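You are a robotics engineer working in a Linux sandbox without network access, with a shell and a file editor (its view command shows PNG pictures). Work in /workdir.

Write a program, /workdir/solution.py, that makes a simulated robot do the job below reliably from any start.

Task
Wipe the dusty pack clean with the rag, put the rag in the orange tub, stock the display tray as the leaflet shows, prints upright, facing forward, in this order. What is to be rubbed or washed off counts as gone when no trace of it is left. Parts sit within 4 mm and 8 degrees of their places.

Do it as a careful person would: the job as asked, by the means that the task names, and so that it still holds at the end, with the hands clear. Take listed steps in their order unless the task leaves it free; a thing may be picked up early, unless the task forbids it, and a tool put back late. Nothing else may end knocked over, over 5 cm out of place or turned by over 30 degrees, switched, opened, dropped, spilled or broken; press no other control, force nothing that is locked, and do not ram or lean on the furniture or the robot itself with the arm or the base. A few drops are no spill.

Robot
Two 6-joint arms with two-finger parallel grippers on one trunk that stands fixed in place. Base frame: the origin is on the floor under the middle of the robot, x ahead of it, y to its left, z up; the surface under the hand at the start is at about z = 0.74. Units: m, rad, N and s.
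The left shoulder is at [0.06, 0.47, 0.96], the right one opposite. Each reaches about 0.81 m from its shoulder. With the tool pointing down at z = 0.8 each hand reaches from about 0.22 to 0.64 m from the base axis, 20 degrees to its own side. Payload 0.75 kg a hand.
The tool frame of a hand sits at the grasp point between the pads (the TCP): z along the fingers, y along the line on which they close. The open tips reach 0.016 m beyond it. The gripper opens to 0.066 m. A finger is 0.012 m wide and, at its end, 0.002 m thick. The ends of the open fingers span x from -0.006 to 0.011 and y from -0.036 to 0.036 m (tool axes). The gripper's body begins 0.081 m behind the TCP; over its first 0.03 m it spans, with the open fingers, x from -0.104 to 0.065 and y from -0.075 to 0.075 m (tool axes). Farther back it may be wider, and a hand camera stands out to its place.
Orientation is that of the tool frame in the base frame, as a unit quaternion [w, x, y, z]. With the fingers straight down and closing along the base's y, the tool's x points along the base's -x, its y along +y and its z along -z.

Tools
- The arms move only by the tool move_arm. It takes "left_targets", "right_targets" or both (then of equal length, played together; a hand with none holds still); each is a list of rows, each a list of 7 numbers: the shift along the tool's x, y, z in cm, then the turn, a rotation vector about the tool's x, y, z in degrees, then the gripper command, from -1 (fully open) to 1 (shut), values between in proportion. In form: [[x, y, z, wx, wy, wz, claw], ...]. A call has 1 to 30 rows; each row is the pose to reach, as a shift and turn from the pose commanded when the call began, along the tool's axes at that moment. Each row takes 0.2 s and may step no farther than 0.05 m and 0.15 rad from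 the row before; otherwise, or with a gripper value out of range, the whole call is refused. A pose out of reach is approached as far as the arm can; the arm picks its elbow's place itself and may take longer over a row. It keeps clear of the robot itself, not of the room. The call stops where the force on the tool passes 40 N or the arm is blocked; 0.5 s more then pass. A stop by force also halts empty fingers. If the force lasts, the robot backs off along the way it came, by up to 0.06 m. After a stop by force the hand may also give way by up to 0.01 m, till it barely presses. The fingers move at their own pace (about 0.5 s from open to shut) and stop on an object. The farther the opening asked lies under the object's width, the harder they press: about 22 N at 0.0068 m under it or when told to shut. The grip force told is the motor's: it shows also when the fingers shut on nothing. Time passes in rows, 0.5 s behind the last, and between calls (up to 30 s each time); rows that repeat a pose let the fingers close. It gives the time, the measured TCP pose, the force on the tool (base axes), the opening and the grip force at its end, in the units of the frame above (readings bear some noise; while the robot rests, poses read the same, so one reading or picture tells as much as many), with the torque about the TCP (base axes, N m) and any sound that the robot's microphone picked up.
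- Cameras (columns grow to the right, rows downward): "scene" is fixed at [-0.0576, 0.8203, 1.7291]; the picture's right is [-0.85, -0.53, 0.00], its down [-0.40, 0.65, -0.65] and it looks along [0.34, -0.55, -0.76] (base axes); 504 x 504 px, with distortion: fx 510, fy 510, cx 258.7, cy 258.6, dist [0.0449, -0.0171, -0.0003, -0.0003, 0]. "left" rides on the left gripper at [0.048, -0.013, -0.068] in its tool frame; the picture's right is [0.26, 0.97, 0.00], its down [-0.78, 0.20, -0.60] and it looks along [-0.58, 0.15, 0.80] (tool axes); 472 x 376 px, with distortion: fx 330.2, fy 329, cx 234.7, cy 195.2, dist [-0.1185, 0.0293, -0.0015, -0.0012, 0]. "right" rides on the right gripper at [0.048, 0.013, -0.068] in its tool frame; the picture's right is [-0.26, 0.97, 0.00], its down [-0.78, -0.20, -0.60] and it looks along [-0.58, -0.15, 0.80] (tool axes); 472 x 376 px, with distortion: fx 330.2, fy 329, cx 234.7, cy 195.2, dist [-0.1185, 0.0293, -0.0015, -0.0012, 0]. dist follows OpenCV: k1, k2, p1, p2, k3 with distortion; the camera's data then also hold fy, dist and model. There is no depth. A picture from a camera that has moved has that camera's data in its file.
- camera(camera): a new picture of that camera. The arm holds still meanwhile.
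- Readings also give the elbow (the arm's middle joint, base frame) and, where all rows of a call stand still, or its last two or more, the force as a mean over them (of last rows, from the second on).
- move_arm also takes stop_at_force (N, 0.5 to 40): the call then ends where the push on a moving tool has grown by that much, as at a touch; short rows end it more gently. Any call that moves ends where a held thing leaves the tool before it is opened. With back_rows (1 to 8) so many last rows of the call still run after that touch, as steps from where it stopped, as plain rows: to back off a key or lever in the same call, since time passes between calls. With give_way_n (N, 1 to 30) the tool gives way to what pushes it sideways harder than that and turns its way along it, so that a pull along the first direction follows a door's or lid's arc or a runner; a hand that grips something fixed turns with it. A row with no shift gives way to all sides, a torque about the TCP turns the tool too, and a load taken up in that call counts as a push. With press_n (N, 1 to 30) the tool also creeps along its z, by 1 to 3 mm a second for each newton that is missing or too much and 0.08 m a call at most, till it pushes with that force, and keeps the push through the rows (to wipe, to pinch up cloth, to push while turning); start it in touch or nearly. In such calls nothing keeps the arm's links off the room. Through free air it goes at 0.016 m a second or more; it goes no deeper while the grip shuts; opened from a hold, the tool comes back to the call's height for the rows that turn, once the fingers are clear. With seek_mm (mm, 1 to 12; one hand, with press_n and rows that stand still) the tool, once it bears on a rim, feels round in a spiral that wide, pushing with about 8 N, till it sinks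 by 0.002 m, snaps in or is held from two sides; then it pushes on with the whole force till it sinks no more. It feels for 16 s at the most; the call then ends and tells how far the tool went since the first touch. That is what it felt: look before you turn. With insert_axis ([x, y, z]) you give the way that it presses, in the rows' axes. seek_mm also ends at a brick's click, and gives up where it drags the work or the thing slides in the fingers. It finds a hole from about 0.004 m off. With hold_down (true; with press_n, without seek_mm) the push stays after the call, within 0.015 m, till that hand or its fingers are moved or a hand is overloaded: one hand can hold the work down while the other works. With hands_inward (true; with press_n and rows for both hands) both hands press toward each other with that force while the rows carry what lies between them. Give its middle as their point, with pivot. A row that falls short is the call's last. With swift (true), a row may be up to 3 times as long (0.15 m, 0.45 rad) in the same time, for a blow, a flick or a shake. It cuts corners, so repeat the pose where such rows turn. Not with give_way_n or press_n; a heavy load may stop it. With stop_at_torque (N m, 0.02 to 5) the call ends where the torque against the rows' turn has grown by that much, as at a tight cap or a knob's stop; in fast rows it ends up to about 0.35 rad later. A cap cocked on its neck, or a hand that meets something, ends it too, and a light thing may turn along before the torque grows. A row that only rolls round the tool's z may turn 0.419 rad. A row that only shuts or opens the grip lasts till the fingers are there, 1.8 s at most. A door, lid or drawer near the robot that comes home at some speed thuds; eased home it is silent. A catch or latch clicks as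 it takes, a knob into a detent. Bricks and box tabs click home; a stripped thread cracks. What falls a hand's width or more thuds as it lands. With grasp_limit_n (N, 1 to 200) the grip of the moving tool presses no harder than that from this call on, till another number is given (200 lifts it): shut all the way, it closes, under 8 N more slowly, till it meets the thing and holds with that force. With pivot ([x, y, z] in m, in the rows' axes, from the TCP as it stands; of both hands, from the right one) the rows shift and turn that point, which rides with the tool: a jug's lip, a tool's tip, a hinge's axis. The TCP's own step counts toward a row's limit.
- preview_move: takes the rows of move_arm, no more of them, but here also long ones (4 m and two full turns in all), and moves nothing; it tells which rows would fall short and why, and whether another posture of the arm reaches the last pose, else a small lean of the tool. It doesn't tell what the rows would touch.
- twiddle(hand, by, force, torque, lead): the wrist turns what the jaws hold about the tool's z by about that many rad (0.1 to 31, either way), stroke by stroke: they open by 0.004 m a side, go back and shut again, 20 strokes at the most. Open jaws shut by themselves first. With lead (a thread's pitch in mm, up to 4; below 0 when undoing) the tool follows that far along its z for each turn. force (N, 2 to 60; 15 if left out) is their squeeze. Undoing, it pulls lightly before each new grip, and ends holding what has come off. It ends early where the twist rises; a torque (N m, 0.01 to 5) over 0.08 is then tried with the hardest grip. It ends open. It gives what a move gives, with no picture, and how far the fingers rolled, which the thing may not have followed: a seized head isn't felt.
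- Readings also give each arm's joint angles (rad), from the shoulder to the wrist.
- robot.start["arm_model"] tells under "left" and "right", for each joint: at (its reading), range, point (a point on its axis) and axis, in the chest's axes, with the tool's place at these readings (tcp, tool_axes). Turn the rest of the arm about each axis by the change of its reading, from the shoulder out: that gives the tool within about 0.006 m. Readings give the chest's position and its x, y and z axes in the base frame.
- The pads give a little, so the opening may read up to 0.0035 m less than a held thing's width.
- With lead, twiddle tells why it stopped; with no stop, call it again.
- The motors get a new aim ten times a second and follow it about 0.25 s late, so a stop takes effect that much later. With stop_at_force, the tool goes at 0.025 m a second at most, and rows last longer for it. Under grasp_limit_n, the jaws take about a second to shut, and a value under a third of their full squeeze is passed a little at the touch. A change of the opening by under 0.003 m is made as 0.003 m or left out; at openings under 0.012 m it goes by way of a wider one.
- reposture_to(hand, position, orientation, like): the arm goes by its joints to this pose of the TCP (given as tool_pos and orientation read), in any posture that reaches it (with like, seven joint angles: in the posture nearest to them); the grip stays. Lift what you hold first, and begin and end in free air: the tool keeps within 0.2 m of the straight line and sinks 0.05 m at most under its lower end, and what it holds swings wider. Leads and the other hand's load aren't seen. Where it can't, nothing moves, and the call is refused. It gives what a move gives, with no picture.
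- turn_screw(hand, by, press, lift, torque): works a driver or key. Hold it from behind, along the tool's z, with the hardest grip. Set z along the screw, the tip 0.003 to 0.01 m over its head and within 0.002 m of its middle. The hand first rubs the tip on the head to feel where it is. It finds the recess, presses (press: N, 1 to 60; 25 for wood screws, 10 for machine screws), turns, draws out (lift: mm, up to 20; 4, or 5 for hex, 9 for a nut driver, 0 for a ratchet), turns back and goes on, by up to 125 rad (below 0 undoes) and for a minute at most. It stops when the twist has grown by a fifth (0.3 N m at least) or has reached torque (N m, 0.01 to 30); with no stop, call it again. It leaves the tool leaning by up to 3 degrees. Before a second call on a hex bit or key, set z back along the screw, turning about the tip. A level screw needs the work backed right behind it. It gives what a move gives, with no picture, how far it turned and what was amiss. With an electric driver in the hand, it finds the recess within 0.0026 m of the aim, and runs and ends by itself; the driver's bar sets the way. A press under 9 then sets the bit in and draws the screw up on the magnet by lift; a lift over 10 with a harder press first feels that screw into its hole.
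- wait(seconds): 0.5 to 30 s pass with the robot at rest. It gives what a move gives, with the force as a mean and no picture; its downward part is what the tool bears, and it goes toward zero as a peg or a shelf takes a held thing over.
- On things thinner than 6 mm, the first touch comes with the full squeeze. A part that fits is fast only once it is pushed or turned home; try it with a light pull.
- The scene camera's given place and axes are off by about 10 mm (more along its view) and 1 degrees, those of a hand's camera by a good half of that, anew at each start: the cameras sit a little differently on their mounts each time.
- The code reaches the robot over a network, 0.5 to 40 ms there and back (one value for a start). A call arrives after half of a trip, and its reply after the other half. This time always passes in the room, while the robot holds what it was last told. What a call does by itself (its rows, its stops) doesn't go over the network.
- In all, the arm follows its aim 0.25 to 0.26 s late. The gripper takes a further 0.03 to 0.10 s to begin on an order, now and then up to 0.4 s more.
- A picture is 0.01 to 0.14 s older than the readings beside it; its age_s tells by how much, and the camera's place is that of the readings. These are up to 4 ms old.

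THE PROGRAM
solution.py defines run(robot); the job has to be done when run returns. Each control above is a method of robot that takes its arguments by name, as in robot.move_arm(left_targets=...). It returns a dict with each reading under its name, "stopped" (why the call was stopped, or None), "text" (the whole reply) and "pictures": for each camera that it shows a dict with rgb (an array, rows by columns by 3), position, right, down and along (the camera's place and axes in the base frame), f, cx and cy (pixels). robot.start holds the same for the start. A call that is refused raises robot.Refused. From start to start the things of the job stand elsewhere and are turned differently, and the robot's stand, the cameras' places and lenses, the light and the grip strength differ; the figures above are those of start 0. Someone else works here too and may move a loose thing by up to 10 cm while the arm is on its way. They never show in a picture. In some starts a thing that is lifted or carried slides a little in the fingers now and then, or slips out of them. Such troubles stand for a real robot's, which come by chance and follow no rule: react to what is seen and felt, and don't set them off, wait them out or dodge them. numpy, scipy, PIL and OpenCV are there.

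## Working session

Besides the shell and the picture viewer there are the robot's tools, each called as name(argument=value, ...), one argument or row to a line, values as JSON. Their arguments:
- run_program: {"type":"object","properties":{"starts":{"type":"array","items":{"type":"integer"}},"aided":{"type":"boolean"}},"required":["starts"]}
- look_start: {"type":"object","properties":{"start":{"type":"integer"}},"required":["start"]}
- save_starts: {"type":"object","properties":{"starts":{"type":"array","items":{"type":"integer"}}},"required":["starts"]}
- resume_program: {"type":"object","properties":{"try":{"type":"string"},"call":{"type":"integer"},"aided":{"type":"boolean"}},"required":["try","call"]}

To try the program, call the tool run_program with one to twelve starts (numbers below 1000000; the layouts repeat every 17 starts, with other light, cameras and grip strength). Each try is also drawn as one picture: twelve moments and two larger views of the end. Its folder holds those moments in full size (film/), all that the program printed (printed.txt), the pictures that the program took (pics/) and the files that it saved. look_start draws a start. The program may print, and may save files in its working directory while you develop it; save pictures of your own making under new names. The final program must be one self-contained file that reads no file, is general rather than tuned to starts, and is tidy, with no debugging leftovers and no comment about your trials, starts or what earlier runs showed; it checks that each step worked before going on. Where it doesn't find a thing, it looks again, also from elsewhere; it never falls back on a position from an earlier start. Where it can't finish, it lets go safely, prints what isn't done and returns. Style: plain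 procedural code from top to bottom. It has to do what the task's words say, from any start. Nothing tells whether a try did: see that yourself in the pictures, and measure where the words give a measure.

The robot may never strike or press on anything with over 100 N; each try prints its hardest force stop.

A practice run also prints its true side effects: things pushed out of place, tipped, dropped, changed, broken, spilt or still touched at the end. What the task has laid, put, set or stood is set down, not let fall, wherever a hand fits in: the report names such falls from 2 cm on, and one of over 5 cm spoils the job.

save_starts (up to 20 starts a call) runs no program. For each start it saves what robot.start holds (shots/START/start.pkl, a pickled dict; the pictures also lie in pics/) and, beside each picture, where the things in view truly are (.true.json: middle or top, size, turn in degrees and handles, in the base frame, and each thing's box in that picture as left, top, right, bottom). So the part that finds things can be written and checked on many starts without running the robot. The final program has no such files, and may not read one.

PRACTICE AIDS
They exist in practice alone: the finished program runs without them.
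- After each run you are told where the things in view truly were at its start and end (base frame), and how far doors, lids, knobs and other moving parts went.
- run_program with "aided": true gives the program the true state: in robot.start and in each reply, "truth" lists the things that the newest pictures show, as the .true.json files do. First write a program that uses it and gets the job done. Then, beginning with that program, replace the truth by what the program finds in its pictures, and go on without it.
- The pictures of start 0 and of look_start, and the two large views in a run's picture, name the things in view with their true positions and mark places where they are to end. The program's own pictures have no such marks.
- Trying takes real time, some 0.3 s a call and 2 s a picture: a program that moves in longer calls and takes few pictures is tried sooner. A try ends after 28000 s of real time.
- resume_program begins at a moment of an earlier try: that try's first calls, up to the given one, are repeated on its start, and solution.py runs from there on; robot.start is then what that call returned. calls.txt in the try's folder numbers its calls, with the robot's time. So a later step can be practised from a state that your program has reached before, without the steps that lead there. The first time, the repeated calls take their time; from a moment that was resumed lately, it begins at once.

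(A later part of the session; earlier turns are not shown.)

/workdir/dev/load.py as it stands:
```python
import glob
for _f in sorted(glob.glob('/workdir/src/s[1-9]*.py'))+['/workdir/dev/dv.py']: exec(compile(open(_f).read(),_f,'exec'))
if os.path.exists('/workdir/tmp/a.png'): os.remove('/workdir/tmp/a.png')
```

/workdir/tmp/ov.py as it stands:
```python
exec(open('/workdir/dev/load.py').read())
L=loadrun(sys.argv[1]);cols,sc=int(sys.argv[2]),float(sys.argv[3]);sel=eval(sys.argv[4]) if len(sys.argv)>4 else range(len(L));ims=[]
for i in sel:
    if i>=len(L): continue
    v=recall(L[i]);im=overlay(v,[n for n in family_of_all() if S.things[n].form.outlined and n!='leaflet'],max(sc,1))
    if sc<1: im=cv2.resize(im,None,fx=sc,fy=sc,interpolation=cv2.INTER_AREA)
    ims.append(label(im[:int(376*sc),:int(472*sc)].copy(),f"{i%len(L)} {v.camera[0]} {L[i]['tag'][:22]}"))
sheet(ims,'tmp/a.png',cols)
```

run_program(
  starts=[86,88,92,94,96,99,100,101],
  aided=true,
)

```text
start 86: the program ran to its end; ended at 1435 s after 690 calls; force stops 0; side effects: none; picture: runs/041_start86/film.png
truly, at the start (base frame, m): rag middle [0.282, 0.112, 0.752], its own corners [[0.368, 0.166, 0.747], [0.309, 0.109, 0.743], [0.225, 0.022, 0.743], [0.238, 0.169, 0.743]], 50% lying open; dusty pack middle [0.472, 0.136, 0.804], turned -82.0 degrees; tub top [0.303, 0.267, 0.744], turned -93.0 degrees; display tray middle [0.422, -0.094, 0.767], turned -86.0 degrees; purple rack middle [0.423, -0.511, 0.767], turned 107.0 degrees; new sweet cracker pack middle [0.493, 0.24, 0.804], turned -82.0 degrees; new sweet cracker pack middle [0.528, 0.245, 0.804], turned -82.0 degrees; new sweet cracker pack middle [0.578, 0.151, 0.804], turned -82.0 degrees; purple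 price ticket middle [0.276, -0.261, 0.785], turned -90.0 degrees; blue rack middle [0.466, -0.318, 0.767], turned 86.0 degrees; new salted cracker pack middle [0.457, 0.235, 0.804], turned -82.0 degrees; new salted cracker pack middle [0.507, 0.141, 0.804], turned -82.0 degrees; new salted cracker pack middle [0.543, 0.146, 0.804], turned -82.0 degrees; new salted cracker pack middle [0.564, 0.25, 0.804], turned -82.0 degrees; blue price ticket middle [0.276, -0.341, 0.785], turned -90.0 degrees; red sign middle [0.279, -0.451, 0.83], turned -90.0 degrees
truly, at the end (base frame, m): rag middle [0.282, 0.112, 0.752], its own corners [[0.368, 0.166, 0.747], [0.309, 0.109, 0.743], [0.225, 0.022, 0.743], [0.238, 0.169, 0.743]], 50% lying open; dusty pack middle [0.483, -0.038, 0.807], turned -87.0 degrees; tub top [0.303, 0.267, 0.744], turned -93.0 degrees; display tray middle [0.422, -0.094, 0.767], turned -86.0 degrees; purple rack middle [0.42, -0.041, 0.77], turned -87.0 degrees; new sweet cracker pack middle [0.447, -0.039, 0.807], turned -87.0 degrees; new sweet cracker pack middle [0.411, -0.04, 0.807], turned -87.0 degrees; new sweet cracker pack middle [0.375, -0.043, 0.807], turned -87.0 degrees; purple price ticket middle [0.307, -0.049, 0.805], turned -87.0 degrees; blue rack middle [0.427, -0.145, 0.77], turned -86.0 degrees; new salted cracker pack middle [0.382, -0.147, 0.807], turned -86.0 degrees; new salted cracker pack middle [0.49, -0.139, 0.807], turned -86.0 degrees; new salted cracker pack middle [0.454, -0.144, 0.807], turned -86.0 degrees; new salted cracker pack middle [0.418, -0.144, 0.806], turned -86.0 degrees; blue price ticket middle [0.314, -0.153, 0.805], turned -86.0 degrees; red sign middle [0.534, -0.086, 0.85], turned -86.0 degrees
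n46 set_rack: Dropped: right
n101 stock_pack: Dropped: left
n124 stock_pack: Dropped: left
n138 plug_card: Dropped: right
n154 plug_card: Dropped: right
n159 plug_card: Trouble: the right arm stopped: out of reach
n166 plug_card: Dropped: right
n176 The job is done.
pa2.3 ra2.0 pa2.6(-1+1+2/-1/73) pa3.5(-3+1+2/-1/73) pa3.1(-2+1+2/-1/73) ti1.4 ra1.6 pa2.9(-2+1+2/-0/73) pa3.3(-2+1+2/-0/73) pa2.2 pa2.8(-2+1+1/-0/73) ti1.1 si0.7

start 88: the program ran to its end; ended at 1389 s after 679 calls; force stops 0; side effects: none; picture: runs/041_start88/film.png
truly, at the start (base frame, m): rag middle [0.282, 0.062, 0.752], its own corners [[0.368, 0.116, 0.747], [0.309, 0.059, 0.743], [0.225, -0.028, 0.743], [0.238, 0.119, 0.743]], 50% lying open; dusty pack middle [0.474, 0.066, 0.804], turned -89.0 degrees; display tray middle [0.428, -0.122, 0.767], turned -90.0 degrees; purple rack middle [0.589, -0.563, 0.767], turned 102.0 degrees; new sweet cracker pack middle [0.508, 0.167, 0.804], turned -89.0 degrees; new sweet cracker pack middle [0.544, 0.168, 0.804], turned -89.0 degrees; new sweet cracker pack middle [0.582, 0.068, 0.804], turned -89.0 degrees; purple price ticket middle [0.247, -0.337, 0.785], turned -80.0 degrees; blue rack middle [0.463, -0.368, 0.767], turned 134.0 degrees; new salted cracker pack middle [0.472, 0.166, 0.804], turned -89.0 degrees; new salted cracker pack middle [0.51, 0.067, 0.804], turned -89.0 degrees; new salted cracker pack middle [0.546, 0.068, 0.804], turned -89.0 degrees; new salted cracker pack middle [0.58, 0.168, 0.804], turned -89.0 degrees; blue price ticket middle [0.26, -0.416, 0.785], turned -80.0 degrees; red sign middle [0.281, -0.524, 0.83], turned -80.0 degrees; teal tray middle [0.402, 0.73, 0.757], turned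 -90.0 degrees
truly, at the end (base frame, m): rag middle [0.282, 0.062, 0.752], its own corners [[0.368, 0.116, 0.747], [0.309, 0.059, 0.743], [0.225, -0.028, 0.743], [0.238, 0.119, 0.743]], 50% lying open; dusty pack middle [0.492, -0.072, 0.807], turned -91.0 degrees; tub top [0.321, 0.222, 0.744], turned -91.0 degrees; display tray middle [0.428, -0.122, 0.767], turned -90.0 degrees; purple rack middle [0.429, -0.07, 0.77], turned -91.0 degrees; new sweet cracker pack middle [0.456, -0.07, 0.807], turned -91.0 degrees; new sweet cracker pack middle [0.42, -0.069, 0.807], turned -91.0 degrees; new sweet cracker pack middle [0.384, -0.068, 0.807], turned -91.0 degrees; purple price ticket middle [0.316, -0.069, 0.805], turned -90.0 degrees; blue rack middle [0.427, -0.173, 0.77], turned -90.0 degrees; new salted cracker pack middle [0.381, -0.173, 0.807], turned -90.0 degrees; new salted cracker pack middle [0.489, -0.173, 0.807], turned -90.0 degrees; new salted cracker pack middle [0.453, -0.173, 0.807], turned -90.0 degrees; new salted cracker pack middle [0.417, -0.174, 0.807], turned -90.0 degrees; blue price ticket middle [0.316, -0.173, 0.805], turned -91.0 degrees; red sign middle [0.54, -0.122, 0.85], turned -90.0 degrees
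n31 set_rack: Dropped: right
n47 set_rack: Dropped: right
n102 stock_pack: Dropped: left
n132 plug_card: Dropped: right
n145 plug_card: Dropped: right
n157 plug_card: Dropped: right
n171 The job is done.
pa2.9(+2+0+2/-1/73) ra1.0 pa2.0 pa2.3 pa2.9(-2+0+2/-1/73) ti1.3 ra1.4 pa3.4(-1-3+2/0/73) pa3.4(-1-3+2/0/73) pa3.4(-1-3+2/0/73) pa3.3(-0-3+2/0/73) ti1.3 si0.8

start 92: the program ran to its end; ended at 1564 s after 659 calls; force stops 0; side effects: none; picture: runs/041_start92/film.png
truly, at the start (base frame, m): rag middle [0.382, 0.112, 0.752], its own corners [[0.468, 0.166, 0.747], [0.409, 0.109, 0.743], [0.325, 0.022, 0.743], [0.338, 0.169, 0.743]], 50% lying open; dusty pack middle [0.562, 0.153, 0.804], turned -96.0 degrees; tub top [0.409, 0.274, 0.744], turned -90.0 degrees; display tray middle [0.47, -0.111, 0.767], turned -90.0 degrees; purple rack middle [0.628, -0.508, 0.767], turned -103.0 degrees; new sweet cracker pack middle [0.608, 0.249, 0.804], turned -96.0 degrees; new sweet cracker pack middle [0.644, 0.245, 0.804], turned -96.0 degrees; new sweet cracker pack middle [0.669, 0.142, 0.804], turned -96.0 degrees; purple price ticket middle [0.397, -0.286, 0.785], turned -90.0 degrees; blue rack middle [0.553, -0.356, 0.767], turned -100.0 degrees; new salted cracker pack middle [0.572, 0.253, 0.804], turned -96.0 degrees; new salted cracker pack middle [0.598, 0.149, 0.804], turned -96.0 degrees; new salted cracker pack middle [0.634, 0.146, 0.804], turned -96.0 degrees; new salted cracker pack middle [0.68, 0.242, 0.804], turned -96.0 degrees; blue price ticket middle [0.397, -0.366, 0.785], turned -90.0 degrees; red sign middle [0.399, -0.476, 0.83], turned -90.0 degrees
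truly, at the end (base frame, m): rag middle [0.382, 0.112, 0.752], its own corners [[0.468, 0.166, 0.747], [0.409, 0.109, 0.743], [0.325, 0.022, 0.743], [0.338, 0.169, 0.743]], 50% lying open; dusty pack middle [0.535, -0.06, 0.807], turned -90.0 degrees; tub top [0.409, 0.274, 0.744], turned -90.0 degrees; display tray middle [0.47, -0.111, 0.767], turned -91.0 degrees; purple rack middle [0.472, -0.059, 0.77], turned -90.0 degrees; new sweet cracker pack middle [0.499, -0.059, 0.807], turned -90.0 degrees; new sweet cracker pack middle [0.463, -0.059, 0.807], turned -90.0 degrees; new sweet cracker pack middle [0.427, -0.057, 0.807], turned -90.0 degrees; purple price ticket middle [0.397, -0.286, 0.785], turned -90.0 degrees; blue rack middle [0.47, -0.163, 0.77], turned -90.0 degrees; new salted cracker pack middle [0.584, 0.198, 0.804], turned -31.0 degrees; new salted cracker pack middle [0.532, -0.163, 0.807], turned -90.0 degrees; new salted cracker pack middle [0.696, 0.22, 0.813], turned -22.0 degrees; new salted cracker pack middle [0.637, 0.292, 0.804], turned -31.0 degrees; blue price ticket middle [0.397, -0.366, 0.785], turned -90.0 degrees; red sign middle [0.399, -0.476, 0.83], turned -90.0 degrees
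n102 stock_pack: Dropped: left
n109 stock_pack: Dropped: left
n116 stock_pack: Dropped: left
n148 stock_pack: Trouble: the carton is nowhere to be seen
n171 stock_pack: Trouble: the carton is nowhere to be seen
n194 stock_pack: Trouble: the carton is nowhere to be seen
n217 stock_pack: Trouble: the carton is nowhere to be seen
n217 Not done: stock blue pack 2, stock blue pack 3, put the carton back, stock blue pack 4, plug in the sign, put the tray back, plug in the purple ticket, plug in the blue ticket
pa2.1 ra1.1 pa2.1 pa2.1 pa2.4 ti? ra0.9 pa? pa2.4 pa? pa? ti? si?

start 94: the program ran to its end; ended at 2744 s after 848 calls; force stops 0; side effects: none; picture: runs/041_start94/film.png
truly, at the start (base frame, m): rag middle [0.282, 0.062, 0.752], its own corners [[0.368, 0.116, 0.747], [0.309, 0.059, 0.743], [0.225, -0.028, 0.743], [0.238, 0.119, 0.743]], 50% lying open; dusty pack middle [0.469, 0.073, 0.804], turned -90.0 degrees; display tray middle [0.359, -0.154, 0.767], turned -179.0 degrees; purple rack middle [0.476, -0.597, 0.767], turned 52.0 degrees; new sweet cracker pack middle [0.505, 0.173, 0.804], turned -90.0 degrees; new sweet cracker pack middle [0.541, 0.173, 0.804], turned -90.0 degrees; new sweet cracker pack middle [0.577, 0.072, 0.804], turned -90.0 degrees; purple price ticket middle [0.25, -0.342, 0.785], turned -84.0 degrees; blue rack middle [0.467, -0.422, 0.767], turned 84.0 degrees; new salted cracker pack middle [0.469, 0.173, 0.804], turned -90.0 degrees; new salted cracker pack middle [0.505, 0.073, 0.804], turned -90.0 degrees; new salted cracker pack middle [0.541, 0.073, 0.804], turned -90.0 degrees; new salted cracker pack middle [0.577, 0.172, 0.804], turned -90.0 degrees; blue price ticket middle [0.259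, -0.421, 0.785], turned -84.0 degrees; red sign middle [0.272, -0.531, 0.83], turned -84.0 degrees; orange tub middle [0.295, 0.272, 0.76], turned -95.0 degrees
truly, at the end (base frame, m): rag middle [0.282, 0.062, 0.752], its own corners [[0.368, 0.116, 0.747], [0.309, 0.059, 0.743], [0.225, -0.028, 0.743], [0.238, 0.119, 0.743]], 50% lying open; dusty pack middle [0.412, -0.218, 0.807], turned -179.0 degrees; tub top [0.295, 0.272, 0.744], turned -95.0 degrees; display tray middle [0.358, -0.154, 0.767], turned -179.0 degrees; purple rack middle [0.412, -0.155, 0.77], turned -179.0 degrees; new sweet cracker pack middle [0.412, -0.182, 0.806], turned -179.0 degrees; new sweet cracker pack middle [0.41, -0.146, 0.807], turned -179.0 degrees; new sweet cracker pack middle [0.617, 0.068, 0.788], turned -89.0 degrees; purple price ticket middle [0.25, -0.342, 0.785], turned -84.0 degrees; blue rack middle [0.307, -0.153, 0.77], turned -179.0 degrees; new salted cracker pack middle [0.473, 0.173, 0.804], turned -90.0 degrees; new salted cracker pack middle [0.509, 0.073, 0.804], turned -90.0 degrees; new salted cracker pack middle [0.545, 0.072, 0.804], turned -90.0 degrees; new salted cracker pack middle [0.581, 0.173, 0.804], turned -90.0 degrees; blue price ticket middle [0.259, -0.421, 0.785], turned -84.0 degrees; red sign middle [0.272, -0.531, 0.83], turned -84.0 degrees
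n42 set_rack: Dropped: right
n55 set_rack: Lost: blue rack
n61 stock_pack: Dropped: left
n77 stock_pack: Dropped: left
n92 stock_pack: Dropped: left
n107 stock_pack: Dropped: left
n142 stock_pack: Trouble: the pack 7 is nowhere to be seen
n177 stock_pack: Trouble: the pack 7 is nowhere to be seen
n212 stock_pack: Trouble: the pack 7 is nowhere to be seen
n247 stock_pack: Trouble: the pack 7 is nowhere to be seen
n247 Not done: stock purple pack 4, stock blue pack 1, stock blue pack 2, stock blue pack 3, put the carton back, stock blue pack 4, plug in the sign, put the tray back, plug in the purple ticket, plug in the blue ticket
pa2.6(-1+1+2/-0/73) ra2.8(-2+2+0/-0/0) pa2.2 pa2.4 pa? ti? ra2.2 pa? pa? pa? pa? ti? si?

start 96: the program ran to its end; ended at 2198 s after 915 calls; force stops 0; side effects: none; picture: runs/041_start96/film.png
truly, at the start (base frame, m): rag middle [0.382, 0.212, 0.752], its own corners [[0.468, 0.266, 0.747], [0.409, 0.209, 0.743], [0.325, 0.122, 0.743], [0.338, 0.269, 0.743]], 50% lying open; dusty pack middle [0.565, 0.222, 0.804], turned -85.0 degrees; tub top [0.414, 0.431, 0.744], turned -93.0 degrees; display tray middle [0.56, -0.012, 0.767], turned -90.0 degrees; purple rack middle [0.637, -0.413, 0.767], turned -27.0 degrees; new sweet cracker pack middle [0.593, 0.325, 0.804], turned -85.0 degrees; new sweet cracker pack middle [0.629, 0.327, 0.804], turned -85.0 degrees; new sweet cracker pack middle [0.673, 0.231, 0.804], turned -85.0 degrees; purple price ticket middle [0.38, -0.226, 0.785], turned -80.0 degrees; blue rack middle [0.659, -0.233, 0.767], turned -102.0 degrees; new salted cracker pack middle [0.557, 0.322, 0.804], turned -85.0 degrees; new salted cracker pack middle [0.601, 0.225, 0.804],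 turned -85.0 degrees; new salted cracker pack middle [0.637, 0.228, 0.804], turned -85.0 degrees; new salted cracker pack middle [0.665, 0.33, 0.804], turned -85.0 degrees; blue price ticket middle [0.394, -0.304, 0.785], turned -80.0 degrees; red sign middle [0.415, -0.412, 0.83], turned -80.0 degrees
truly, at the end (base frame, m): dusty pack middle [0.591, 0.016, 0.807], turned -126.0 degrees; tub top [0.414, 0.431, 0.744], turned -93.0 degrees; display tray middle [0.509, 0.013, 0.767], turned -126.0 degrees; purple rack middle [0.541, 0.054, 0.77], turned -126.0 degrees; new sweet cracker pack middle [0.563, 0.038, 0.807], turned -126.0 degrees; new sweet cracker pack middle [0.535, 0.06, 0.807], turned -126.0 degrees; new sweet cracker pack middle [0.506, 0.082, 0.807], turned -126.0 degrees; purple price ticket middle [0.38, -0.225, 0.785], turned -81.0 degrees; blue rack middle [0.477, -0.028, 0.77], turned -126.0 degrees; new salted cracker pack middle [0.44, -0.002, 0.807], turned -126.0 degrees; new salted cracker pack middle [0.528, -0.064, 0.807], turned -126.0 degrees; new salted cracker pack middle [0.498, -0.045, 0.807], turned -126.0 degrees; new salted cracker pack middle [0.469, -0.024, 0.807], turned -126.0 degrees; blue price ticket middle [0.393, -0.304, 0.785], turned -81.0 degrees; red sign middle [0.524, -0.65, 0.741], turned -46.0 degrees; orange tub middle [0.414, 0.431, 0.76], turned -93.0 degrees
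n35 set_rack: Dropped: right
n50 set_rack: Trouble: the purple rack does not go down
n60 set_rack: Dropped: right
n65 set_rack: Dropped: right
n80 stock_pack: Dropped: left
n116 stock_pack: Dropped: left
n141 stock_pack: Dropped: left
n156 stock_pack: Dropped: left
n163 stock_pack: Dropped: left
n188 plug_card: Dropped: right
n203 plug_card: Trouble: the sign is nowhere to be seen
n218 plug_card: Trouble: the sign is nowhere to be seen
n233 plug_card: Trouble: the sign is nowhere to be seen
n248 plug_card: Trouble: the sign is nowhere to be seen
n248 Not done: plug in the sign, put the tray back, plug in the purple ticket, plug in the blue ticket
pa2.6(+1+1+2/0/73) ra1.8 pa2.4 pa3.0(-1+2+2/0/73) pa3.2(-2+1+2/0/73) ti? ra1.8 pa3.4(+1-3+2/0/73) pa3.7(-1-3+2/0/73) pa3.4(+1-2+2/0/73) pa3.3(+1-2+2/0/73) ti? si?

start 99: the program ran to its end; ended at 1825 s after 927 calls; force stops 11, the hardest at 54 N; side effects: none; picture: runs/041_start99/film.png
truly, at the start (base frame, m): rag middle [0.282, 0.162, 0.752], its own corners [[0.368, 0.216, 0.747], [0.309, 0.159, 0.743], [0.225, 0.072, 0.743], [0.238, 0.219, 0.743]], 50% lying open; dusty pack middle [0.471, 0.153, 0.804], turned -86.0 degrees; tub top [0.308, 0.328, 0.744], turned -94.0 degrees; display tray middle [0.439, -0.058, 0.767], turned -93.0 degrees; purple rack middle [0.467, -0.484, 0.767], turned -179.0 degrees; new sweet cracker pack middle [0.5, 0.255, 0.804], turned -86.0 degrees; new sweet cracker pack middle [0.536, 0.258, 0.804], turned -86.0 degrees; new sweet cracker pack middle [0.579, 0.161, 0.804], turned -86.0 degrees; purple price ticket middle [0.311, -0.278, 0.785], turned -99.0 degrees; blue rack middle [0.484, -0.273, 0.767], turned -77.0 degrees; new salted cracker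 pack middle [0.464, 0.253, 0.804], turned -86.0 degrees; new salted cracker pack middle [0.507, 0.156, 0.804], turned -86.0 degrees; new salted cracker pack middle [0.543, 0.158, 0.804], turned -86.0 degrees; new salted cracker pack middle [0.572, 0.26, 0.804], turned -86.0 degrees; blue price ticket middle [0.298, -0.357, 0.785], turned -99.0 degrees; red sign middle [0.283, -0.465, 0.83], turned -99.0 degrees
truly, at the end (base frame, m): rag middle [0.282, 0.162, 0.752], its own corners [[0.368, 0.216, 0.747], [0.309, 0.159, 0.743], [0.225, 0.072, 0.743], [0.238, 0.219, 0.743]], 50% lying open; dusty pack middle [0.507, -0.013, 0.807], turned -94.0 degrees; display tray middle [0.439, -0.06, 0.767], turned -94.0 degrees; purple rack middle [0.444, -0.008, 0.77], turned -94.0 degrees; new sweet cracker pack middle [0.471, -0.01, 0.807], turned -94.0 degrees; new sweet cracker pack middle [0.435, -0.007, 0.807], turned -94.0 degrees; new sweet cracker pack middle [0.399, -0.005, 0.807], turned -94.0 degrees; purple price ticket middle [0.331, -0.001, 0.805], turned -95.0 degrees; blue rack middle [0.436, -0.113, 0.77], turned -93.0 degrees; new salted cracker pack middle [0.391, -0.109, 0.807], turned -93.0 degrees; new salted cracker pack middle [0.499, -0.116, 0.807], turned -93.0 degrees; new salted cracker pack middle [0.463, -0.113, 0.807], turned -93.0 degrees; new salted cracker pack middle [0.427, -0.111, 0.807], turned -93.0 degrees; blue price ticket middle [0.249, -0.362, 0.749], turned -68.0 degrees; red sign middle [0.55, -0.069, 0.85], turned -94.0 degrees; ticket block middle [0.298, -0.381, 0.757], turned -97.0 degrees
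ug_card: Dropped: right
n192 plug_card: Dropped: right
n206 plug_card: Dropped: right
n213 plug_card: Trouble: the right arm stopped: stopped in row 1 (right hand): the force on the tool passed its limit at 48 N (the readings are from after the stop); the commanded pose is now the measured one
n215 plug_card: Trouble: the right arm stopped: stopped in row 1 (right hand): the force on the tool passed its limit at 54 N (the readings are from after the stop); the commanded pose is now the measured one
n217 plug_card: Trouble: the right arm stopped: stopped in row 1 (right hand): the force on the tool passed its limit at 48 N (the readings are from after the stop); the commanded pose is now the measured one
n219 plug_card: Trouble: the right arm stopped: stopped in row 1 (right hand): the force on the tool passed its limit at 41 N (the readings are from after the stop); the commanded pose is now the measured one
n221 plug_card: Trouble: the right arm stopped: stopped in row 1 (right hand): the force on the tool passed its limit at 46 N (the readings are from after the stop); the commanded pose is now the measured one
n223 plug_card: Trouble: the right arm stopped: stopped in row 1 (right hand): the force on the tool passed its limit at 44 N (the readings are from after the stop); the commanded pose is now the measured one
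n225 plug_card: Trouble: the right arm stopped: stopped in row 1 (right hand): the force on the tool passed its limit at 50 N (the readings are from after the stop); the commanded pose is now the measured one
n227 plug_card: Trouble: the right arm stopped: stopped in row 1 (right hand): the force on the tool passed its limit at 46 N (the readings are from after the stop); the commanded pose is now the measured one
n229 plug_card: Trouble: the right arm stopped: stopped in row 1 (right hand): the force on the tool passed its limit at 45 N (the readings are from after the stop); the commanded pose is now the measured one
n231 plug_card: Trouble: the right arm stopped: stopped in row 1 (right hand): the force on the tool passed its limit at 42 N (the readings are from after the stop); the commanded pose is now the measured one
n233 plug_card: Trouble: the right arm stopped: stopped in row 1 (right hand): the force on the tool passed its limit at 47 N (the readings are from after the stop); the commanded pose is now the measured one
n233 Not done: plug in the blue ticket
pa2.2 ra1.4 pa2.2 pa2.2 pa2.1 ti1.1 ra1.3 pa2.0 pa2.0 pa2.2 pa2.0 ti? si1.7

start 100: the program ran to its end; ended at 1895 s after 834 calls; force stops 0; side effects: none; picture: runs/041_start100/film.png
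truly, at the start (base frame, m): rag middle [0.382, 0.062, 0.752], its own corners [[0.468, 0.116, 0.747], [0.409, 0.059, 0.743], [0.325, -0.028, 0.743], [0.338, 0.119, 0.743]], 50% lying open; dusty pack middle [0.559, 0.105, 0.804], turned -91.0 degrees; tub top [0.407, 0.267, 0.744], turned -86.0 degrees; display tray middle [0.56, -0.18, 0.767], turned -91.0 degrees; purple rack middle [0.68, -0.495, 0.767], turned 95.0 degrees; new sweet cracker pack middle [0.596, 0.204, 0.804], turned -91.0 degrees; new sweet cracker pack middle [0.632, 0.204, 0.804], turned -91.0 degrees; new sweet cracker pack middle [0.667, 0.104, 0.804], turned -91.0 degrees; purple price ticket middle [0.357, -0.372, 0.785], turned -70.0 degrees; blue rack middle [0.572, -0.37, 0.767], turned -90.0 degrees; new salted cracker pack middle [0.56, 0.205, 0.804], turned -91.0 degrees; new salted cracker pack middle [0.595, 0.104, 0.804], turned -91.0 degrees; new salted cracker pack middle [0.631, 0.104, 0.804], turned -91.0 degrees; new salted cracker pack middle [0.668, 0.204, 0.804], turned -91.0 degrees; blue price ticket middle [0.384, -0.447, 0.785], turned -70.0 degrees; red sign middle [0.423, -0.55, 0.83], turned -70.0 degrees
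truly, at the end (base frame, m): rag middle [0.382, 0.062, 0.752], its own corners [[0.468, 0.116, 0.747], [0.409, 0.059, 0.743], [0.325, -0.028, 0.743], [0.338, 0.119, 0.743]], 50% lying open; dusty pack middle [0.617, -0.131, 0.807], turned -108.0 degrees; tub top [0.407, 0.267, 0.744], turned -86.0 degrees; display tray middle [0.54, -0.161, 0.767], turned -109.0 degrees; purple rack middle [0.558, -0.111, 0.77], turned -108.0 degrees; new sweet cracker pack middle [0.583, -0.12, 0.807], turned -108.0 degrees; new sweet cracker pack middle [0.549, -0.109, 0.807], turned -108.0 degrees; new sweet cracker pack middle [0.515, -0.096, 0.807], turned -108.0 degrees; purple price ticket middle [0.451, -0.076, 0.805], turned -109.0 degrees; blue rack middle [0.523, -0.21, 0.77], turned -109.0 degrees; new salted cracker pack middle [0.48, -0.195, 0.807], turned -109.0 degrees; new salted cracker pack middle [0.583, -0.229, 0.807], turned -109.0 degrees; new salted cracker pack middle [0.549, -0.217, 0.807], turned -109.0 degrees; new salted cracker pack middle [0.514, -0.207, 0.807], turned -109.0 degrees; blue price ticket middle [0.418, -0.174, 0.805], turned -109.0 degrees; red sign middle [0.647, -0.196, 0.85], turned -109.0 degrees
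n35 set_rack: Dropped: right
n61 stock_pack: Dropped: left
n88 stock_pack: Dropped: left
n95 stock_pack: Lost: pack 2
n110 stock_pack: Dropped: left
n131 stock_pack: Dropped: left
n147 stock_pack: Dropped: left
n180 plug_card: Dropped: right
n193 plug_card: Dropped: right
n210 The job is done.
pa2.5(-1-1+2/1/73) ra1.4 pa2.2 pa2.0 pa2.4 ti1.0 ra0.2 pa2.4 pa2.7(-2-1+2/-0/73) pa2.9(-2-1+2/-0/73) pa2.3 ti1.4 si1.9

start 101: the program ran to its end; ended at 1811 s after 878 calls; force stops 0; side effects: none; picture: runs/041_start101/film.png
truly, at the start (base frame, m): rag middle [0.382, 0.212, 0.752], its own corners [[0.468, 0.266, 0.747], [0.409, 0.209, 0.743], [0.325, 0.122, 0.743], [0.338, 0.269, 0.743]], 50% lying open; dusty pack middle [0.571, 0.188, 0.804], turned -86.0 degrees; tub top [0.398, 0.392, 0.744], turned -86.0 degrees; display tray middle [0.522, 0.0, 0.767], turned -90.0 degrees; purple rack middle [0.698, -0.391, 0.767], turned 166.0 degrees; new sweet cracker pack middle [0.6, 0.29, 0.804], turned -86.0 degrees; new sweet cracker pack middle [0.636, 0.292, 0.804], turned -86.0 degrees; new sweet cracker pack middle [0.679, 0.195, 0.804], turned -86.0 degrees; purple price ticket middle [0.394, -0.197, 0.785], turned -100.0 degrees; blue rack middle [0.597, -0.204, 0.767], turned -76.0 degrees; new salted cracker pack middle [0.564, 0.287, 0.804], turned -86.0 degrees; new salted cracker pack middle [0.607, 0.19, 0.804], turned -86.0 degrees; new salted cracker pack middle [0.643, 0.193, 0.804], turned -86.0 degrees; new salted cracker pack middle [0.672, 0.295, 0.804], turned -86.0 degrees; blue price ticket middle [0.38, -0.276, 0.785], turned -100.0 degrees; red sign middle [0.362, -0.384, 0.83], turned -100.0 degrees
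truly, at the end (base frame, m): rag middle [0.382, 0.212, 0.752], its own corners [[0.468, 0.266, 0.747], [0.409, 0.209, 0.743], [0.325, 0.122, 0.743], [0.338, 0.269, 0.743]], 50% lying open; dusty pack middle [0.59, 0.045, 0.807], turned -93.0 degrees; tub top [0.398, 0.392, 0.744], turned -86.0 degrees; display tray middle [0.524, -0.003, 0.767], turned -93.0 degrees; purple rack middle [0.527, 0.049, 0.77], turned -93.0 degrees; new sweet cracker pack middle [0.554, 0.047, 0.807], turned -93.0 degrees; new sweet cracker pack middle [0.518, 0.05, 0.807], turned -93.0 degrees; new sweet cracker pack middle [0.482, 0.05, 0.807], turned -93.0 degrees; purple price ticket middle [0.414, 0.055, 0.805], turned -93.0 degrees; blue rack middle [0.522, -0.055, 0.77], turned -93.0 degrees; new salted cracker pack middle [0.477, -0.052, 0.807], turned -93.0 degrees; new salted cracker pack middle [0.585, -0.057, 0.807], turned -93.0 degrees; new salted cracker pack middle [0.549, -0.055, 0.807], turned -93.0 degrees; new salted cracker pack middle [0.513, -0.055, 0.807], turned -93.0 degrees; blue price ticket middle [0.409, -0.049, 0.805], turned -94.0 degrees; red sign middle [0.636, -0.009, 0.85], turned -93.0 degrees
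n48 set_rack: Dropped: right
n71 stock_pack: Dropped: left
n118 stock_pack: Dropped: left
n134 stock_pack: Dropped: left
n154 stock_pack: Dropped: left
n168 plug_card: Dropped: right
n188 plug_card: Dropped: right
n202 plug_card: Dropped: right
n214 The job is done.
pa2.1 ra0.3 pa2.1 pa2.1 pa2.4 ti0.9 ra0.7 pa2.1 pa2.4 pa2.4 pa2.1 ti0.7 si0.7
```

```bash
cd /workdir; for s in 92 94 96 99; do echo == $s; grep -v -E "front|rests|shown|taken over|pack down|at mouth|tried" runs/041_start$s/notes.txt | cut -c1-170 | tail -22 | head -18; done
```

```text
== 92
[727s r721 n102 c376] forget pack 6 [701.1 184.9 847.8 -14.    7.8 -51.6] | op 0.0 66.0
[762s r756 n105 c387] likeliest pack 6 12.6 [688.7 178.3 802.4 -17.2   8.1 -48.5] | op 66.0 66.0
[785s r776 n107 c392] located pack 6 [689.6 179.6 802.1 -15.4   7.5 -51.3] | op 66.0 66.0
[810s r798 n109 c404] pack gripped pack 6 [-24.8   0.   45.8   0.  135.    0. ] | op 15.8 66.0
[813s r802 n109 c406] !! stock_pack: Dropped: left | op 0.0 66.0
[813s r802 n109 c406] forget pack 6 [701.8 189.2 856.2 -14.7   7.9 -51.1] | op 0.0 66.0
[848s r839 n112 c417] likeliest pack 6 12.2 [688.  178.7 801.9 -16.9   7.8 -48.6] | op 66.0 66.0
[872s r859 n114 c422] located pack 6 [688.6 179.7 802.2 -15.5   7.6 -50.8] | op 66.0 66.0
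[895s r877 n116 c432] pack gripped pack 6 [-24.8   0.   45.8   0.  135.    0. ] | op 15.6 66.0
[898s r880 n116 c433] release pack 6 10 | op 15.6 66.0
[899s r882 n116 c434] !! stock_pack: Dropped: left | op 25.4 66.0
[899s r882 n116 c434] forget pack 6 [702.7 190.2 871.9 -11.1   5.7 -50.8] | op 25.4 66.0
[935s r921 n119 c444] likeliest pack 6 16.7 [696.5 189.6 821.9 -36.4  10.7 -48. ] | op 65.5 66.0
[954s r936 n121 c448] located pack 6 [698.6 190.2 820.2 -34.3   9.3 -49.2] | op 65.5 66.0
[974s r953 n124 c457] slide carton 50.9 [-66.3 -50.9  54.1  -1.6 144.9  -5.1] [27.  16.5  0.   0.   0.  18. ] | op 50.9 66.0
[1122s r1117 n148 c510] !! stock_pack: Trouble: the carton is nowhere to be seen | op 63.6 66.0
[1265s r1278 n171 c559] !! stock_pack: Trouble: the carton is nowhere to be seen | op 63.6 66.0
[1413s r1447 n194 c608] !! stock_pack: Trouble: the carton is nowhere to be seen | op 63.6 66.0
== 94
[1252s r1332 n142 c486] !! stock_pack: Trouble: the pack 7 is nowhere to be seen | op 66.0 65.7
[1282s r1365 n145 c495] likeliest pack 7 6.5 [629.2  73.2 776.7  96.1  99.   48.9] | op 66.0 65.7
[1367s r1464 n152 c519] likeliest pack 7 8.5 [618.7  74.  785.8  30.4 -31.9 -83.8] | op 66.0 65.7
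[1459s r1567 n159 c544] likeliest pack 7 5.7 [627.9  67.2 770.1  91.2  94.1  55. ] | op 66.0 65.7
[1547s r1675 n166 c565] likeliest pack 7 5.3 [627.2  74.  767.3  86.2  95.5  55.6] | op 66.0 65.7
[1664s r1798 n173 c592] likeliest pack 7 8.4 [618.6  73.6 786.7  31.  -31.3 -83.5] | op 66.0 65.7
[1734s r1845 n177 c606] !! stock_pack: Trouble: the pack 7 is nowhere to be seen | op 66.0 65.7
[1765s r1874 n180 c615] likeliest pack 7 5.5 [630.1  64.5 776.4  41.9 -38.  -82.7] | op 66.0 65.7
[1852s r1959 n187 c639] likeliest pack 7 8.7 [619.   73.5 786.2  30.8 -31.7 -84. ] | op 66.0 65.7
[1948s r2054 n194 c664] likeliest pack 7 6.0 [618.7  67.  787.   26.1 -36.4 -83.3] | op 66.0 65.7
[2047s r2158 n201 c686] likeliest pack 7 5.2 [628.   68.8 770.3  91.6  94.1  54.4] | op 66.0 65.7
[2164s r2287 n208 c712] likeliest pack 7 7.7 [618.7  73.7 786.2  30.7 -31.6 -83.2] | op 66.0 65.7
[2234s r2338 n212 c726] !! stock_pack: Trouble: the pack 7 is nowhere to be seen | op 66.0 65.7
[2266s r2369 n215 c735] likeliest pack 7 5.8 [633.1  65.4 772.7  94.6  94.2  52.4] | op 66.0 65.7
[2353s r2452 n222 c759] likeliest pack 7 8.9 [618.4  68.6 786.6 101.8 106.   37.2] | op 66.0 65.7
[2448s r2547 n229 c784] likeliest pack 7 5.8 [628.   61.9 767.5  89.1  92.7  54.1] | op 66.0 65.7
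[2548s r2658 n236 c806] likeliest pack 7 5.7 [627.3  67.7 770.5  91.2  95.   52.3] | op 66.0 65.7
[2666s r2788 n243 c832] likeliest pack 7 8.6 [618.8  73.3 785.9  30.2 -31.8 -83.3] | op 66.0 65.7
== 96
[1681s r1763 n203 c793] !! plug_card: Trouble: the sign is nowhere to be seen | op 66.1 65.8
[1721s r1800 n206 c802] likeliest sign 1.6 [ 526.1 -559.5  744.1  -21.4  117.6 -126.4] | op 66.1 65.8
[1739s r1828 n209 c809] likeliest sign 0.7 [ 535.5 -561.5  740.    78.4   -0.3  -28.6] | op 66.1 65.8
[1767s r1867 n212 c817] likeliest sign 0.0 [ 261.1 -168.1  740.9   -9.7  120.2  127.7] | op 66.1 65.8
[1799s r1914 n215 c825] likeliest sign 2.4 [ 464.  -713.9  745.2  -71.2   37.7  -10.4] | op 66.1 65.8
[1840s r1971 n218 c833] likeliest sign 2.0 [ 421.3 -583.6  824.1  115.9   47.3   39.8] | op 66.1 65.8
[1840s r1971 n218 c833] !! plug_card: Trouble: the sign is nowhere to be seen | op 66.1 65.8
[1885s r2005 n221 c842] likeliest sign 1.1 [ 530.9 -556.9  746.7   66.7    1.6  -43.6] | op 66.1 65.8
[1903s r2032 n224 c849] likeliest sign 0.9 [ 398.1 -642.9  787.1   70.3   82.5   50.2] | op 66.1 65.8
[1931s r2070 n227 c857] likeliest sign 0.0 [ 278.3 -163.6  776.8   12.5  -21.1  -59.5] | op 66.1 65.8
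[1963s r2114 n230 c865] likeliest sign 2.4 [ 441.7 -572.   817.   115.4   40.5   22.8] | op 66.1 65.8
[2004s r2168 n233 c873] likeliest sign 2.1 [ 462.1 -714.   744.7  -71.3   37.9  -11.8] | op 66.1 65.8
[2004s r2168 n233 c873] !! plug_card: Trouble: the sign is nowhere to be seen | op 66.1 65.8
[2047s r2205 n236 c882] likeliest sign 1.4 [ 404.9 -580.   824.6   97.1   70.7   27.6] | op 66.1 65.8
[2067s r2235 n239 c889] likeliest sign 1.4 [ 560.9 -706.4  763.7  -82.7  -16.9   51.7] | op 66.1 65.8
[2096s r2274 n242 c897] likeliest sign 0.0 [ 257.1 -214.9  829.1  -95.4  -27.   -15.7] | op 66.1 65.8
[2127s r2318 n245 c905] likeliest sign 2.5 [ 460.3 -710.4  742.9  -69.5   37.9  -11.1] | op 66.1 65.8
[2166s r2374 n248 c913] likeliest sign 4.9 [ 470.9 -706.6  740.1  -83.8   36.2  -34.7] | op 66.1 65.8
== 99
[1544s r1685 n195 c756] likeliest purple ticket 11.2 [ 304.4 -279.4  747.5   -0.9    3.   -96.4] | op 65.7 66.0
[1574s r1707 n197 c763] located purple ticket [ 303.8 -280.2  754.1   -0.4    0.1  -97.8] | op 65.7 66.0
[1618s r1750 n203 c792] card down [ 0.2 -0.7 -0.1 -0.6 -0.1 -0.1] [-1.2, -0.5, 3.7] | op 65.7 1.9
[1648s r1774 n206 c808] release blue ticket 6 | op 65.7 1.9
[1649s r1775 n206 c809] !! plug_card: Dropped: right | op 65.7 24.8
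[1649s r1775 n206 c809] forget blue ticket [ 296.  -361.6  796.5    0.3   -0.5  -97.4] | op 65.7 24.8
[1668s r1801 n209 c818] likeliest blue ticket 52.6 [ 268.3 -351.1  749.    89.2  -57.7  -50.9] | op 65.7 66.0
[1684s r1815 n211 c823] located blue ticket [ 268.5 -351.4  751.9   87.2  -59.5  -48.4] | op 65.7 66.0
[1696s r1824 n213 c832] !! plug_card: Trouble: the right arm stopped: stopped in row 1 (right hand): the force on the tool passed its limit at 48 N (the readings are from
[1709s r1832 n215 c841] !! plug_card: Trouble: the right arm stopped: stopped in row 1 (right hand): the force on the tool passed its limit at 54 N (the readings are from
[1721s r1840 n217 c850] !! plug_card: Trouble: the right arm stopped: stopped in row 1 (right hand): the force on the tool passed its limit at 48 N (the readings are from
[1733s r1849 n219 c859] !! plug_card: Trouble: the right arm stopped: stopped in row 1 (right hand): the force on the tool passed its limit at 41 N (the readings are from
[1745s r1857 n221 c868] !! plug_card: Trouble: the right arm stopped: stopped in row 1 (right hand): the force on the tool passed its limit at 46 N (the readings are from
[1757s r1866 n223 c877] !! plug_card: Trouble: the right arm stopped: stopped in row 1 (right hand): the force on the tool passed its limit at 44 N (the readings are from
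[1769s r1875 n225 c886] !! plug_card: Trouble: the right arm stopped: stopped in row 1 (right hand): the force on the tool passed its limit at 50 N (the readings are from
[1782s r1885 n227 c896] !! plug_card: Trouble: the right arm stopped: stopped in row 1 (right hand): the force on the tool passed its limit at 46 N (the readings are from
[1794s r1894 n229 c905] !! plug_card: Trouble: the right arm stopped: stopped in row 1 (right hand): the force on the tool passed its limit at 45 N (the readings are from
[1808s r1904 n231 c915] !! plug_card: Trouble: the right arm stopped: stopped in row 1 (right hand): the force on the tool passed its limit at 42 N (the readings are from
```

```bash
cd /workdir && python tmp/ov.py 041_start92 4 0.68 "[123,124,125,126,127,128,129,130]" && cp tmp/a.png tmp/a92.png; python tmp/ov.py 041_start94 4 0.68 "[108,109,110,111,112,113,114,115]" && cp tmp/a.png tmp/a94.png; grep -E "release pack 7|likeliest pack 7" runs/041_start94/notes.txt | head -6 | cut -c1-150;  grep -E -B1 -A6 "release sign" runs/041_start96/notes.txt | cut -c1-150; sed -n 826,842p runs/041_start99/calls.txt
```

```text
[752s r757 n107 c364] release pack 7 10 | op 18.3 65.7
[787s r796 n110 c375] likeliest pack 7 6.2 [631.1  78.4 772.7  93.2  96.7  49.7] | op 66.0 65.7
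[873s r894 n117 c399] likeliest pack 7 8.5 [618.6  73.6 785.3  30.2 -32.  -82.9] | op 66.0 65.7
[968s r997 n124 c424] likeliest pack 7 5.6 [626.4  64.7 769.2  90.   94.2  53.9] | op 66.0 65.7
[1065s r1116 n131 c446] likeliest pack 7 5.6 [626.9  69.9 770.6  44.8 -43.  -80.2] | op 66.0 65.7
[1181s r1271 n138 c472] likeliest pack 7 8.6 [618.5  68.9 786.  101.4 106.4  37.1] | op 66.0 65.7
[1530s r1560 n187 c741] rests pack 0 [(79, np.float64(0.9367088607594937))] [ 1.2 -1.3 -0.8  0.3 -0.3 -0.2] | op 66.1 25.5
[1554s r1580 n188 c752] release sign 5 | op 66.1 1.8
[1555s r1581 n188 c753] !! plug_card: Dropped: right | op 66.1 24.8
[1555s r1581 n188 c753] forget sign [ 409.3 -417.   799.1   -1.1    0.8  -80.3] | op 66.1 24.8
[1574s r1605 n191 c762] likeliest sign 1.2 [ 408.2 -584.1  815.9  100.2   67.2   29.6] | op 66.1 65.8
[1592s r1631 n194 c769] likeliest sign 0.8 [ 392.7 -626.1  803.8  -88.8   81.4  -74.3] | op 66.1 65.8
[1617s r1673 n197 c777] likeliest sign 0.0 [337.1   3.5 741.   70.2 -24.7 -68.2] | op 66.1 65.8
[1646s r1713 n200 c785] likeliest sign 2.5 [ 459.1 -711.4  746.   -70.1   39.1  -10.2] | op 66.1 65.8
826 1691.4 s camera
827 1692.9 s move_arm
828 1692.9 s camera
829 1693.7 s move_arm
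830 1694.9 s move_arm
831 1695.8 s move_arm
832 1696.5 s reposture_to
833 1698.1 s move_arm
834 1701.0 s move_arm
835 1704.3 s move_arm
836 1704.3 s camera
837 1705.8 s move_arm
838 1705.8 s camera
839 1707.0 s move_arm
840 1708.0 s move_arm
841 1708.7 s reposture_to
842 1710.2 s move_arm
```

View /workdir/tmp/a92.png

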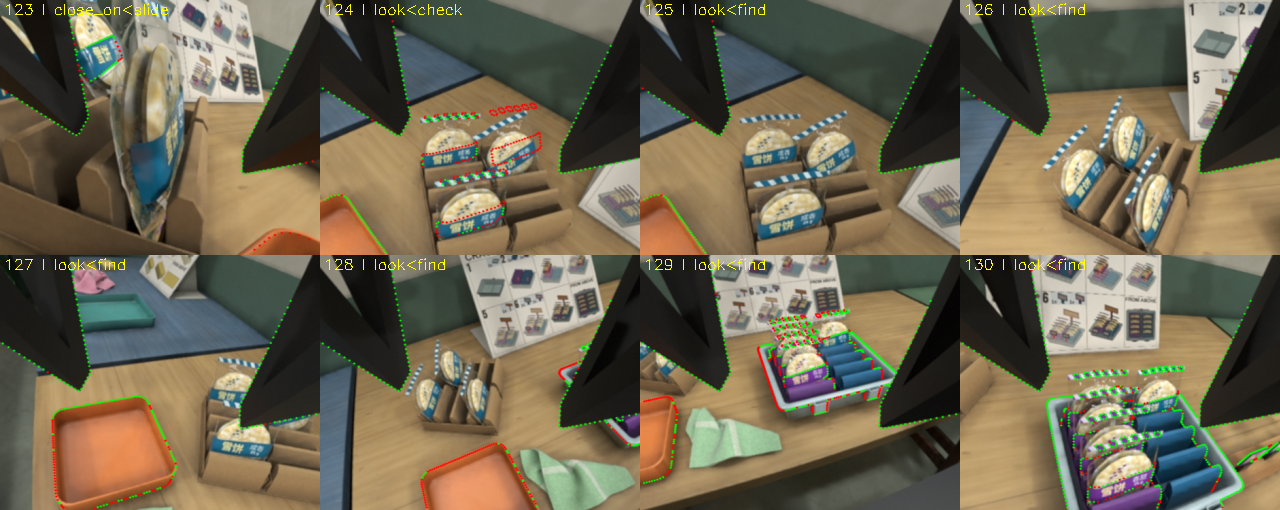

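View /workdir/tmp/a94.png

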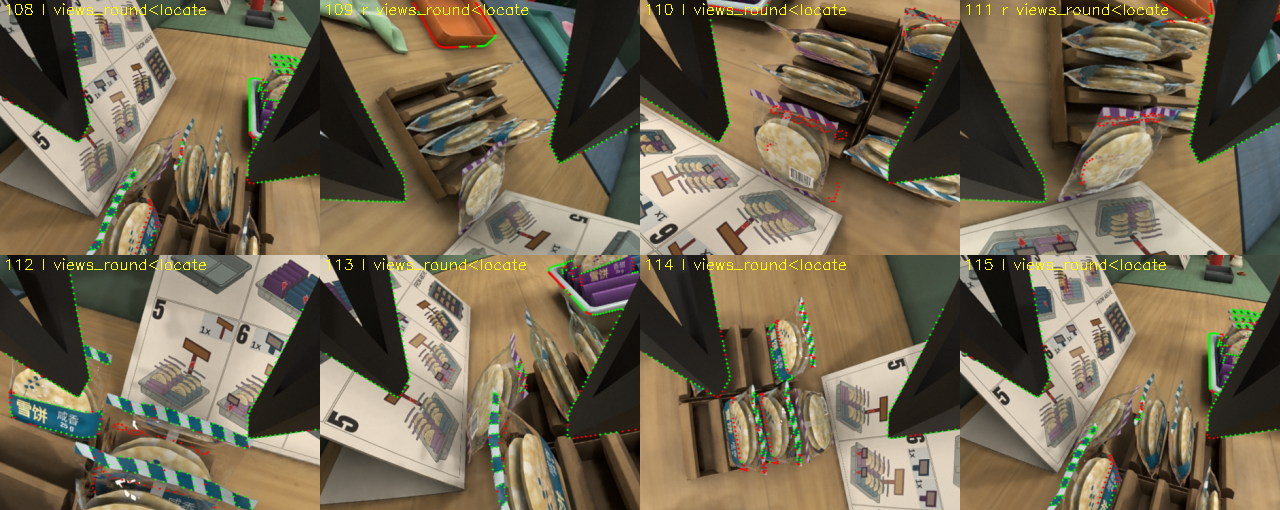

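```bash
cd /workdir && python tmp/ov.py 041_start99 3 0.9 "[209,210,211,212,213,214]"; for f in runs/0[2-4]*/notes.txt; do awk -v F=$(dirname $f | sed 's/runs.//') '/release/{r=NR} /Dropped/{nat=(NR-r>1)} /forget/{if(nat)print F,$0; nat=0}' $f; done | sed 's/\[[0-9]*s r[0-9]* n[0-9]* c[0-9]*\] forget//; s/| op.*//' | awk '{print}' | cut -c1-100 | tail -50
```

```text
023_start39  sign [ 388.6 -414.8  796.5   -0.1   -0.4  -78.2] 
024_start36  pack 4 [486.4 163.5 864.4 -10.2  10.7 -90.6] 
024_start41  pack 4 [583.9 139.2 873.3  -8.6   9.6 -96.3] 
024_start41  pack 2 [639.7 263.3 872.7 -11.7   5.7 -50.3] 
024_start46  pack 7 [578.5 154.7 863.9  -9.4  10.5 -93.2] 
024_start60  pack 6 [286.9 -48.7 957.1  -5.  -72.5 164.1] 
024_start62  pack 4 [580.8 219.1 858.8 -12.4  11.6 -84.5] 
026_start2014  blue rack [ 553.9 -353.4  807.1   -0.    -0.4  -86.7] 
026_start2014  blue rack [ 547.4 -354.1  804.9    0.1   -0.3  -86.6] 
026_start2015  purple rack [ 477.  -599.4  796.8   -0.     0.4   52.1] 
038_start7026  pack 3 [659.2 349.9 880.7  -7.8   5.6 -63.1] 
039_start76  pack 6 [608.4 120.5 862.9 -12.2   9.7 -76. ] 
039_start76  pack 3 [623.4 228.1 856.5 -14.1  10.9 -75.5] 
040_start76  purple rack [ 568.3 -542.2  814.2   -0.3    0.4  -50.3] 
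041_start92  pack 6 [701.1 184.9 847.8 -14.    7.8 -51.6] 
041_start92  pack 6 [701.8 189.2 856.2 -14.7   7.9 -51.1] 
041_start96  blue rack [ 671.2 -238.6  802.1    0.7   -0.4 -101.2] 
041_start96  pack 6 [679.9 235.1 858.9 -14.    8.2 -61. ] 
041_start96  pack 3 [667.5 345.8 854.5 -14.6   9.2 -59.1] 
041_start99  purple rack [ 387.2 -459.   814.7    0.4   -0.1  179.9] 
041_start99  pack 2 [546.  257.2 857.1 -12.3  11.6 -85.2] 
```

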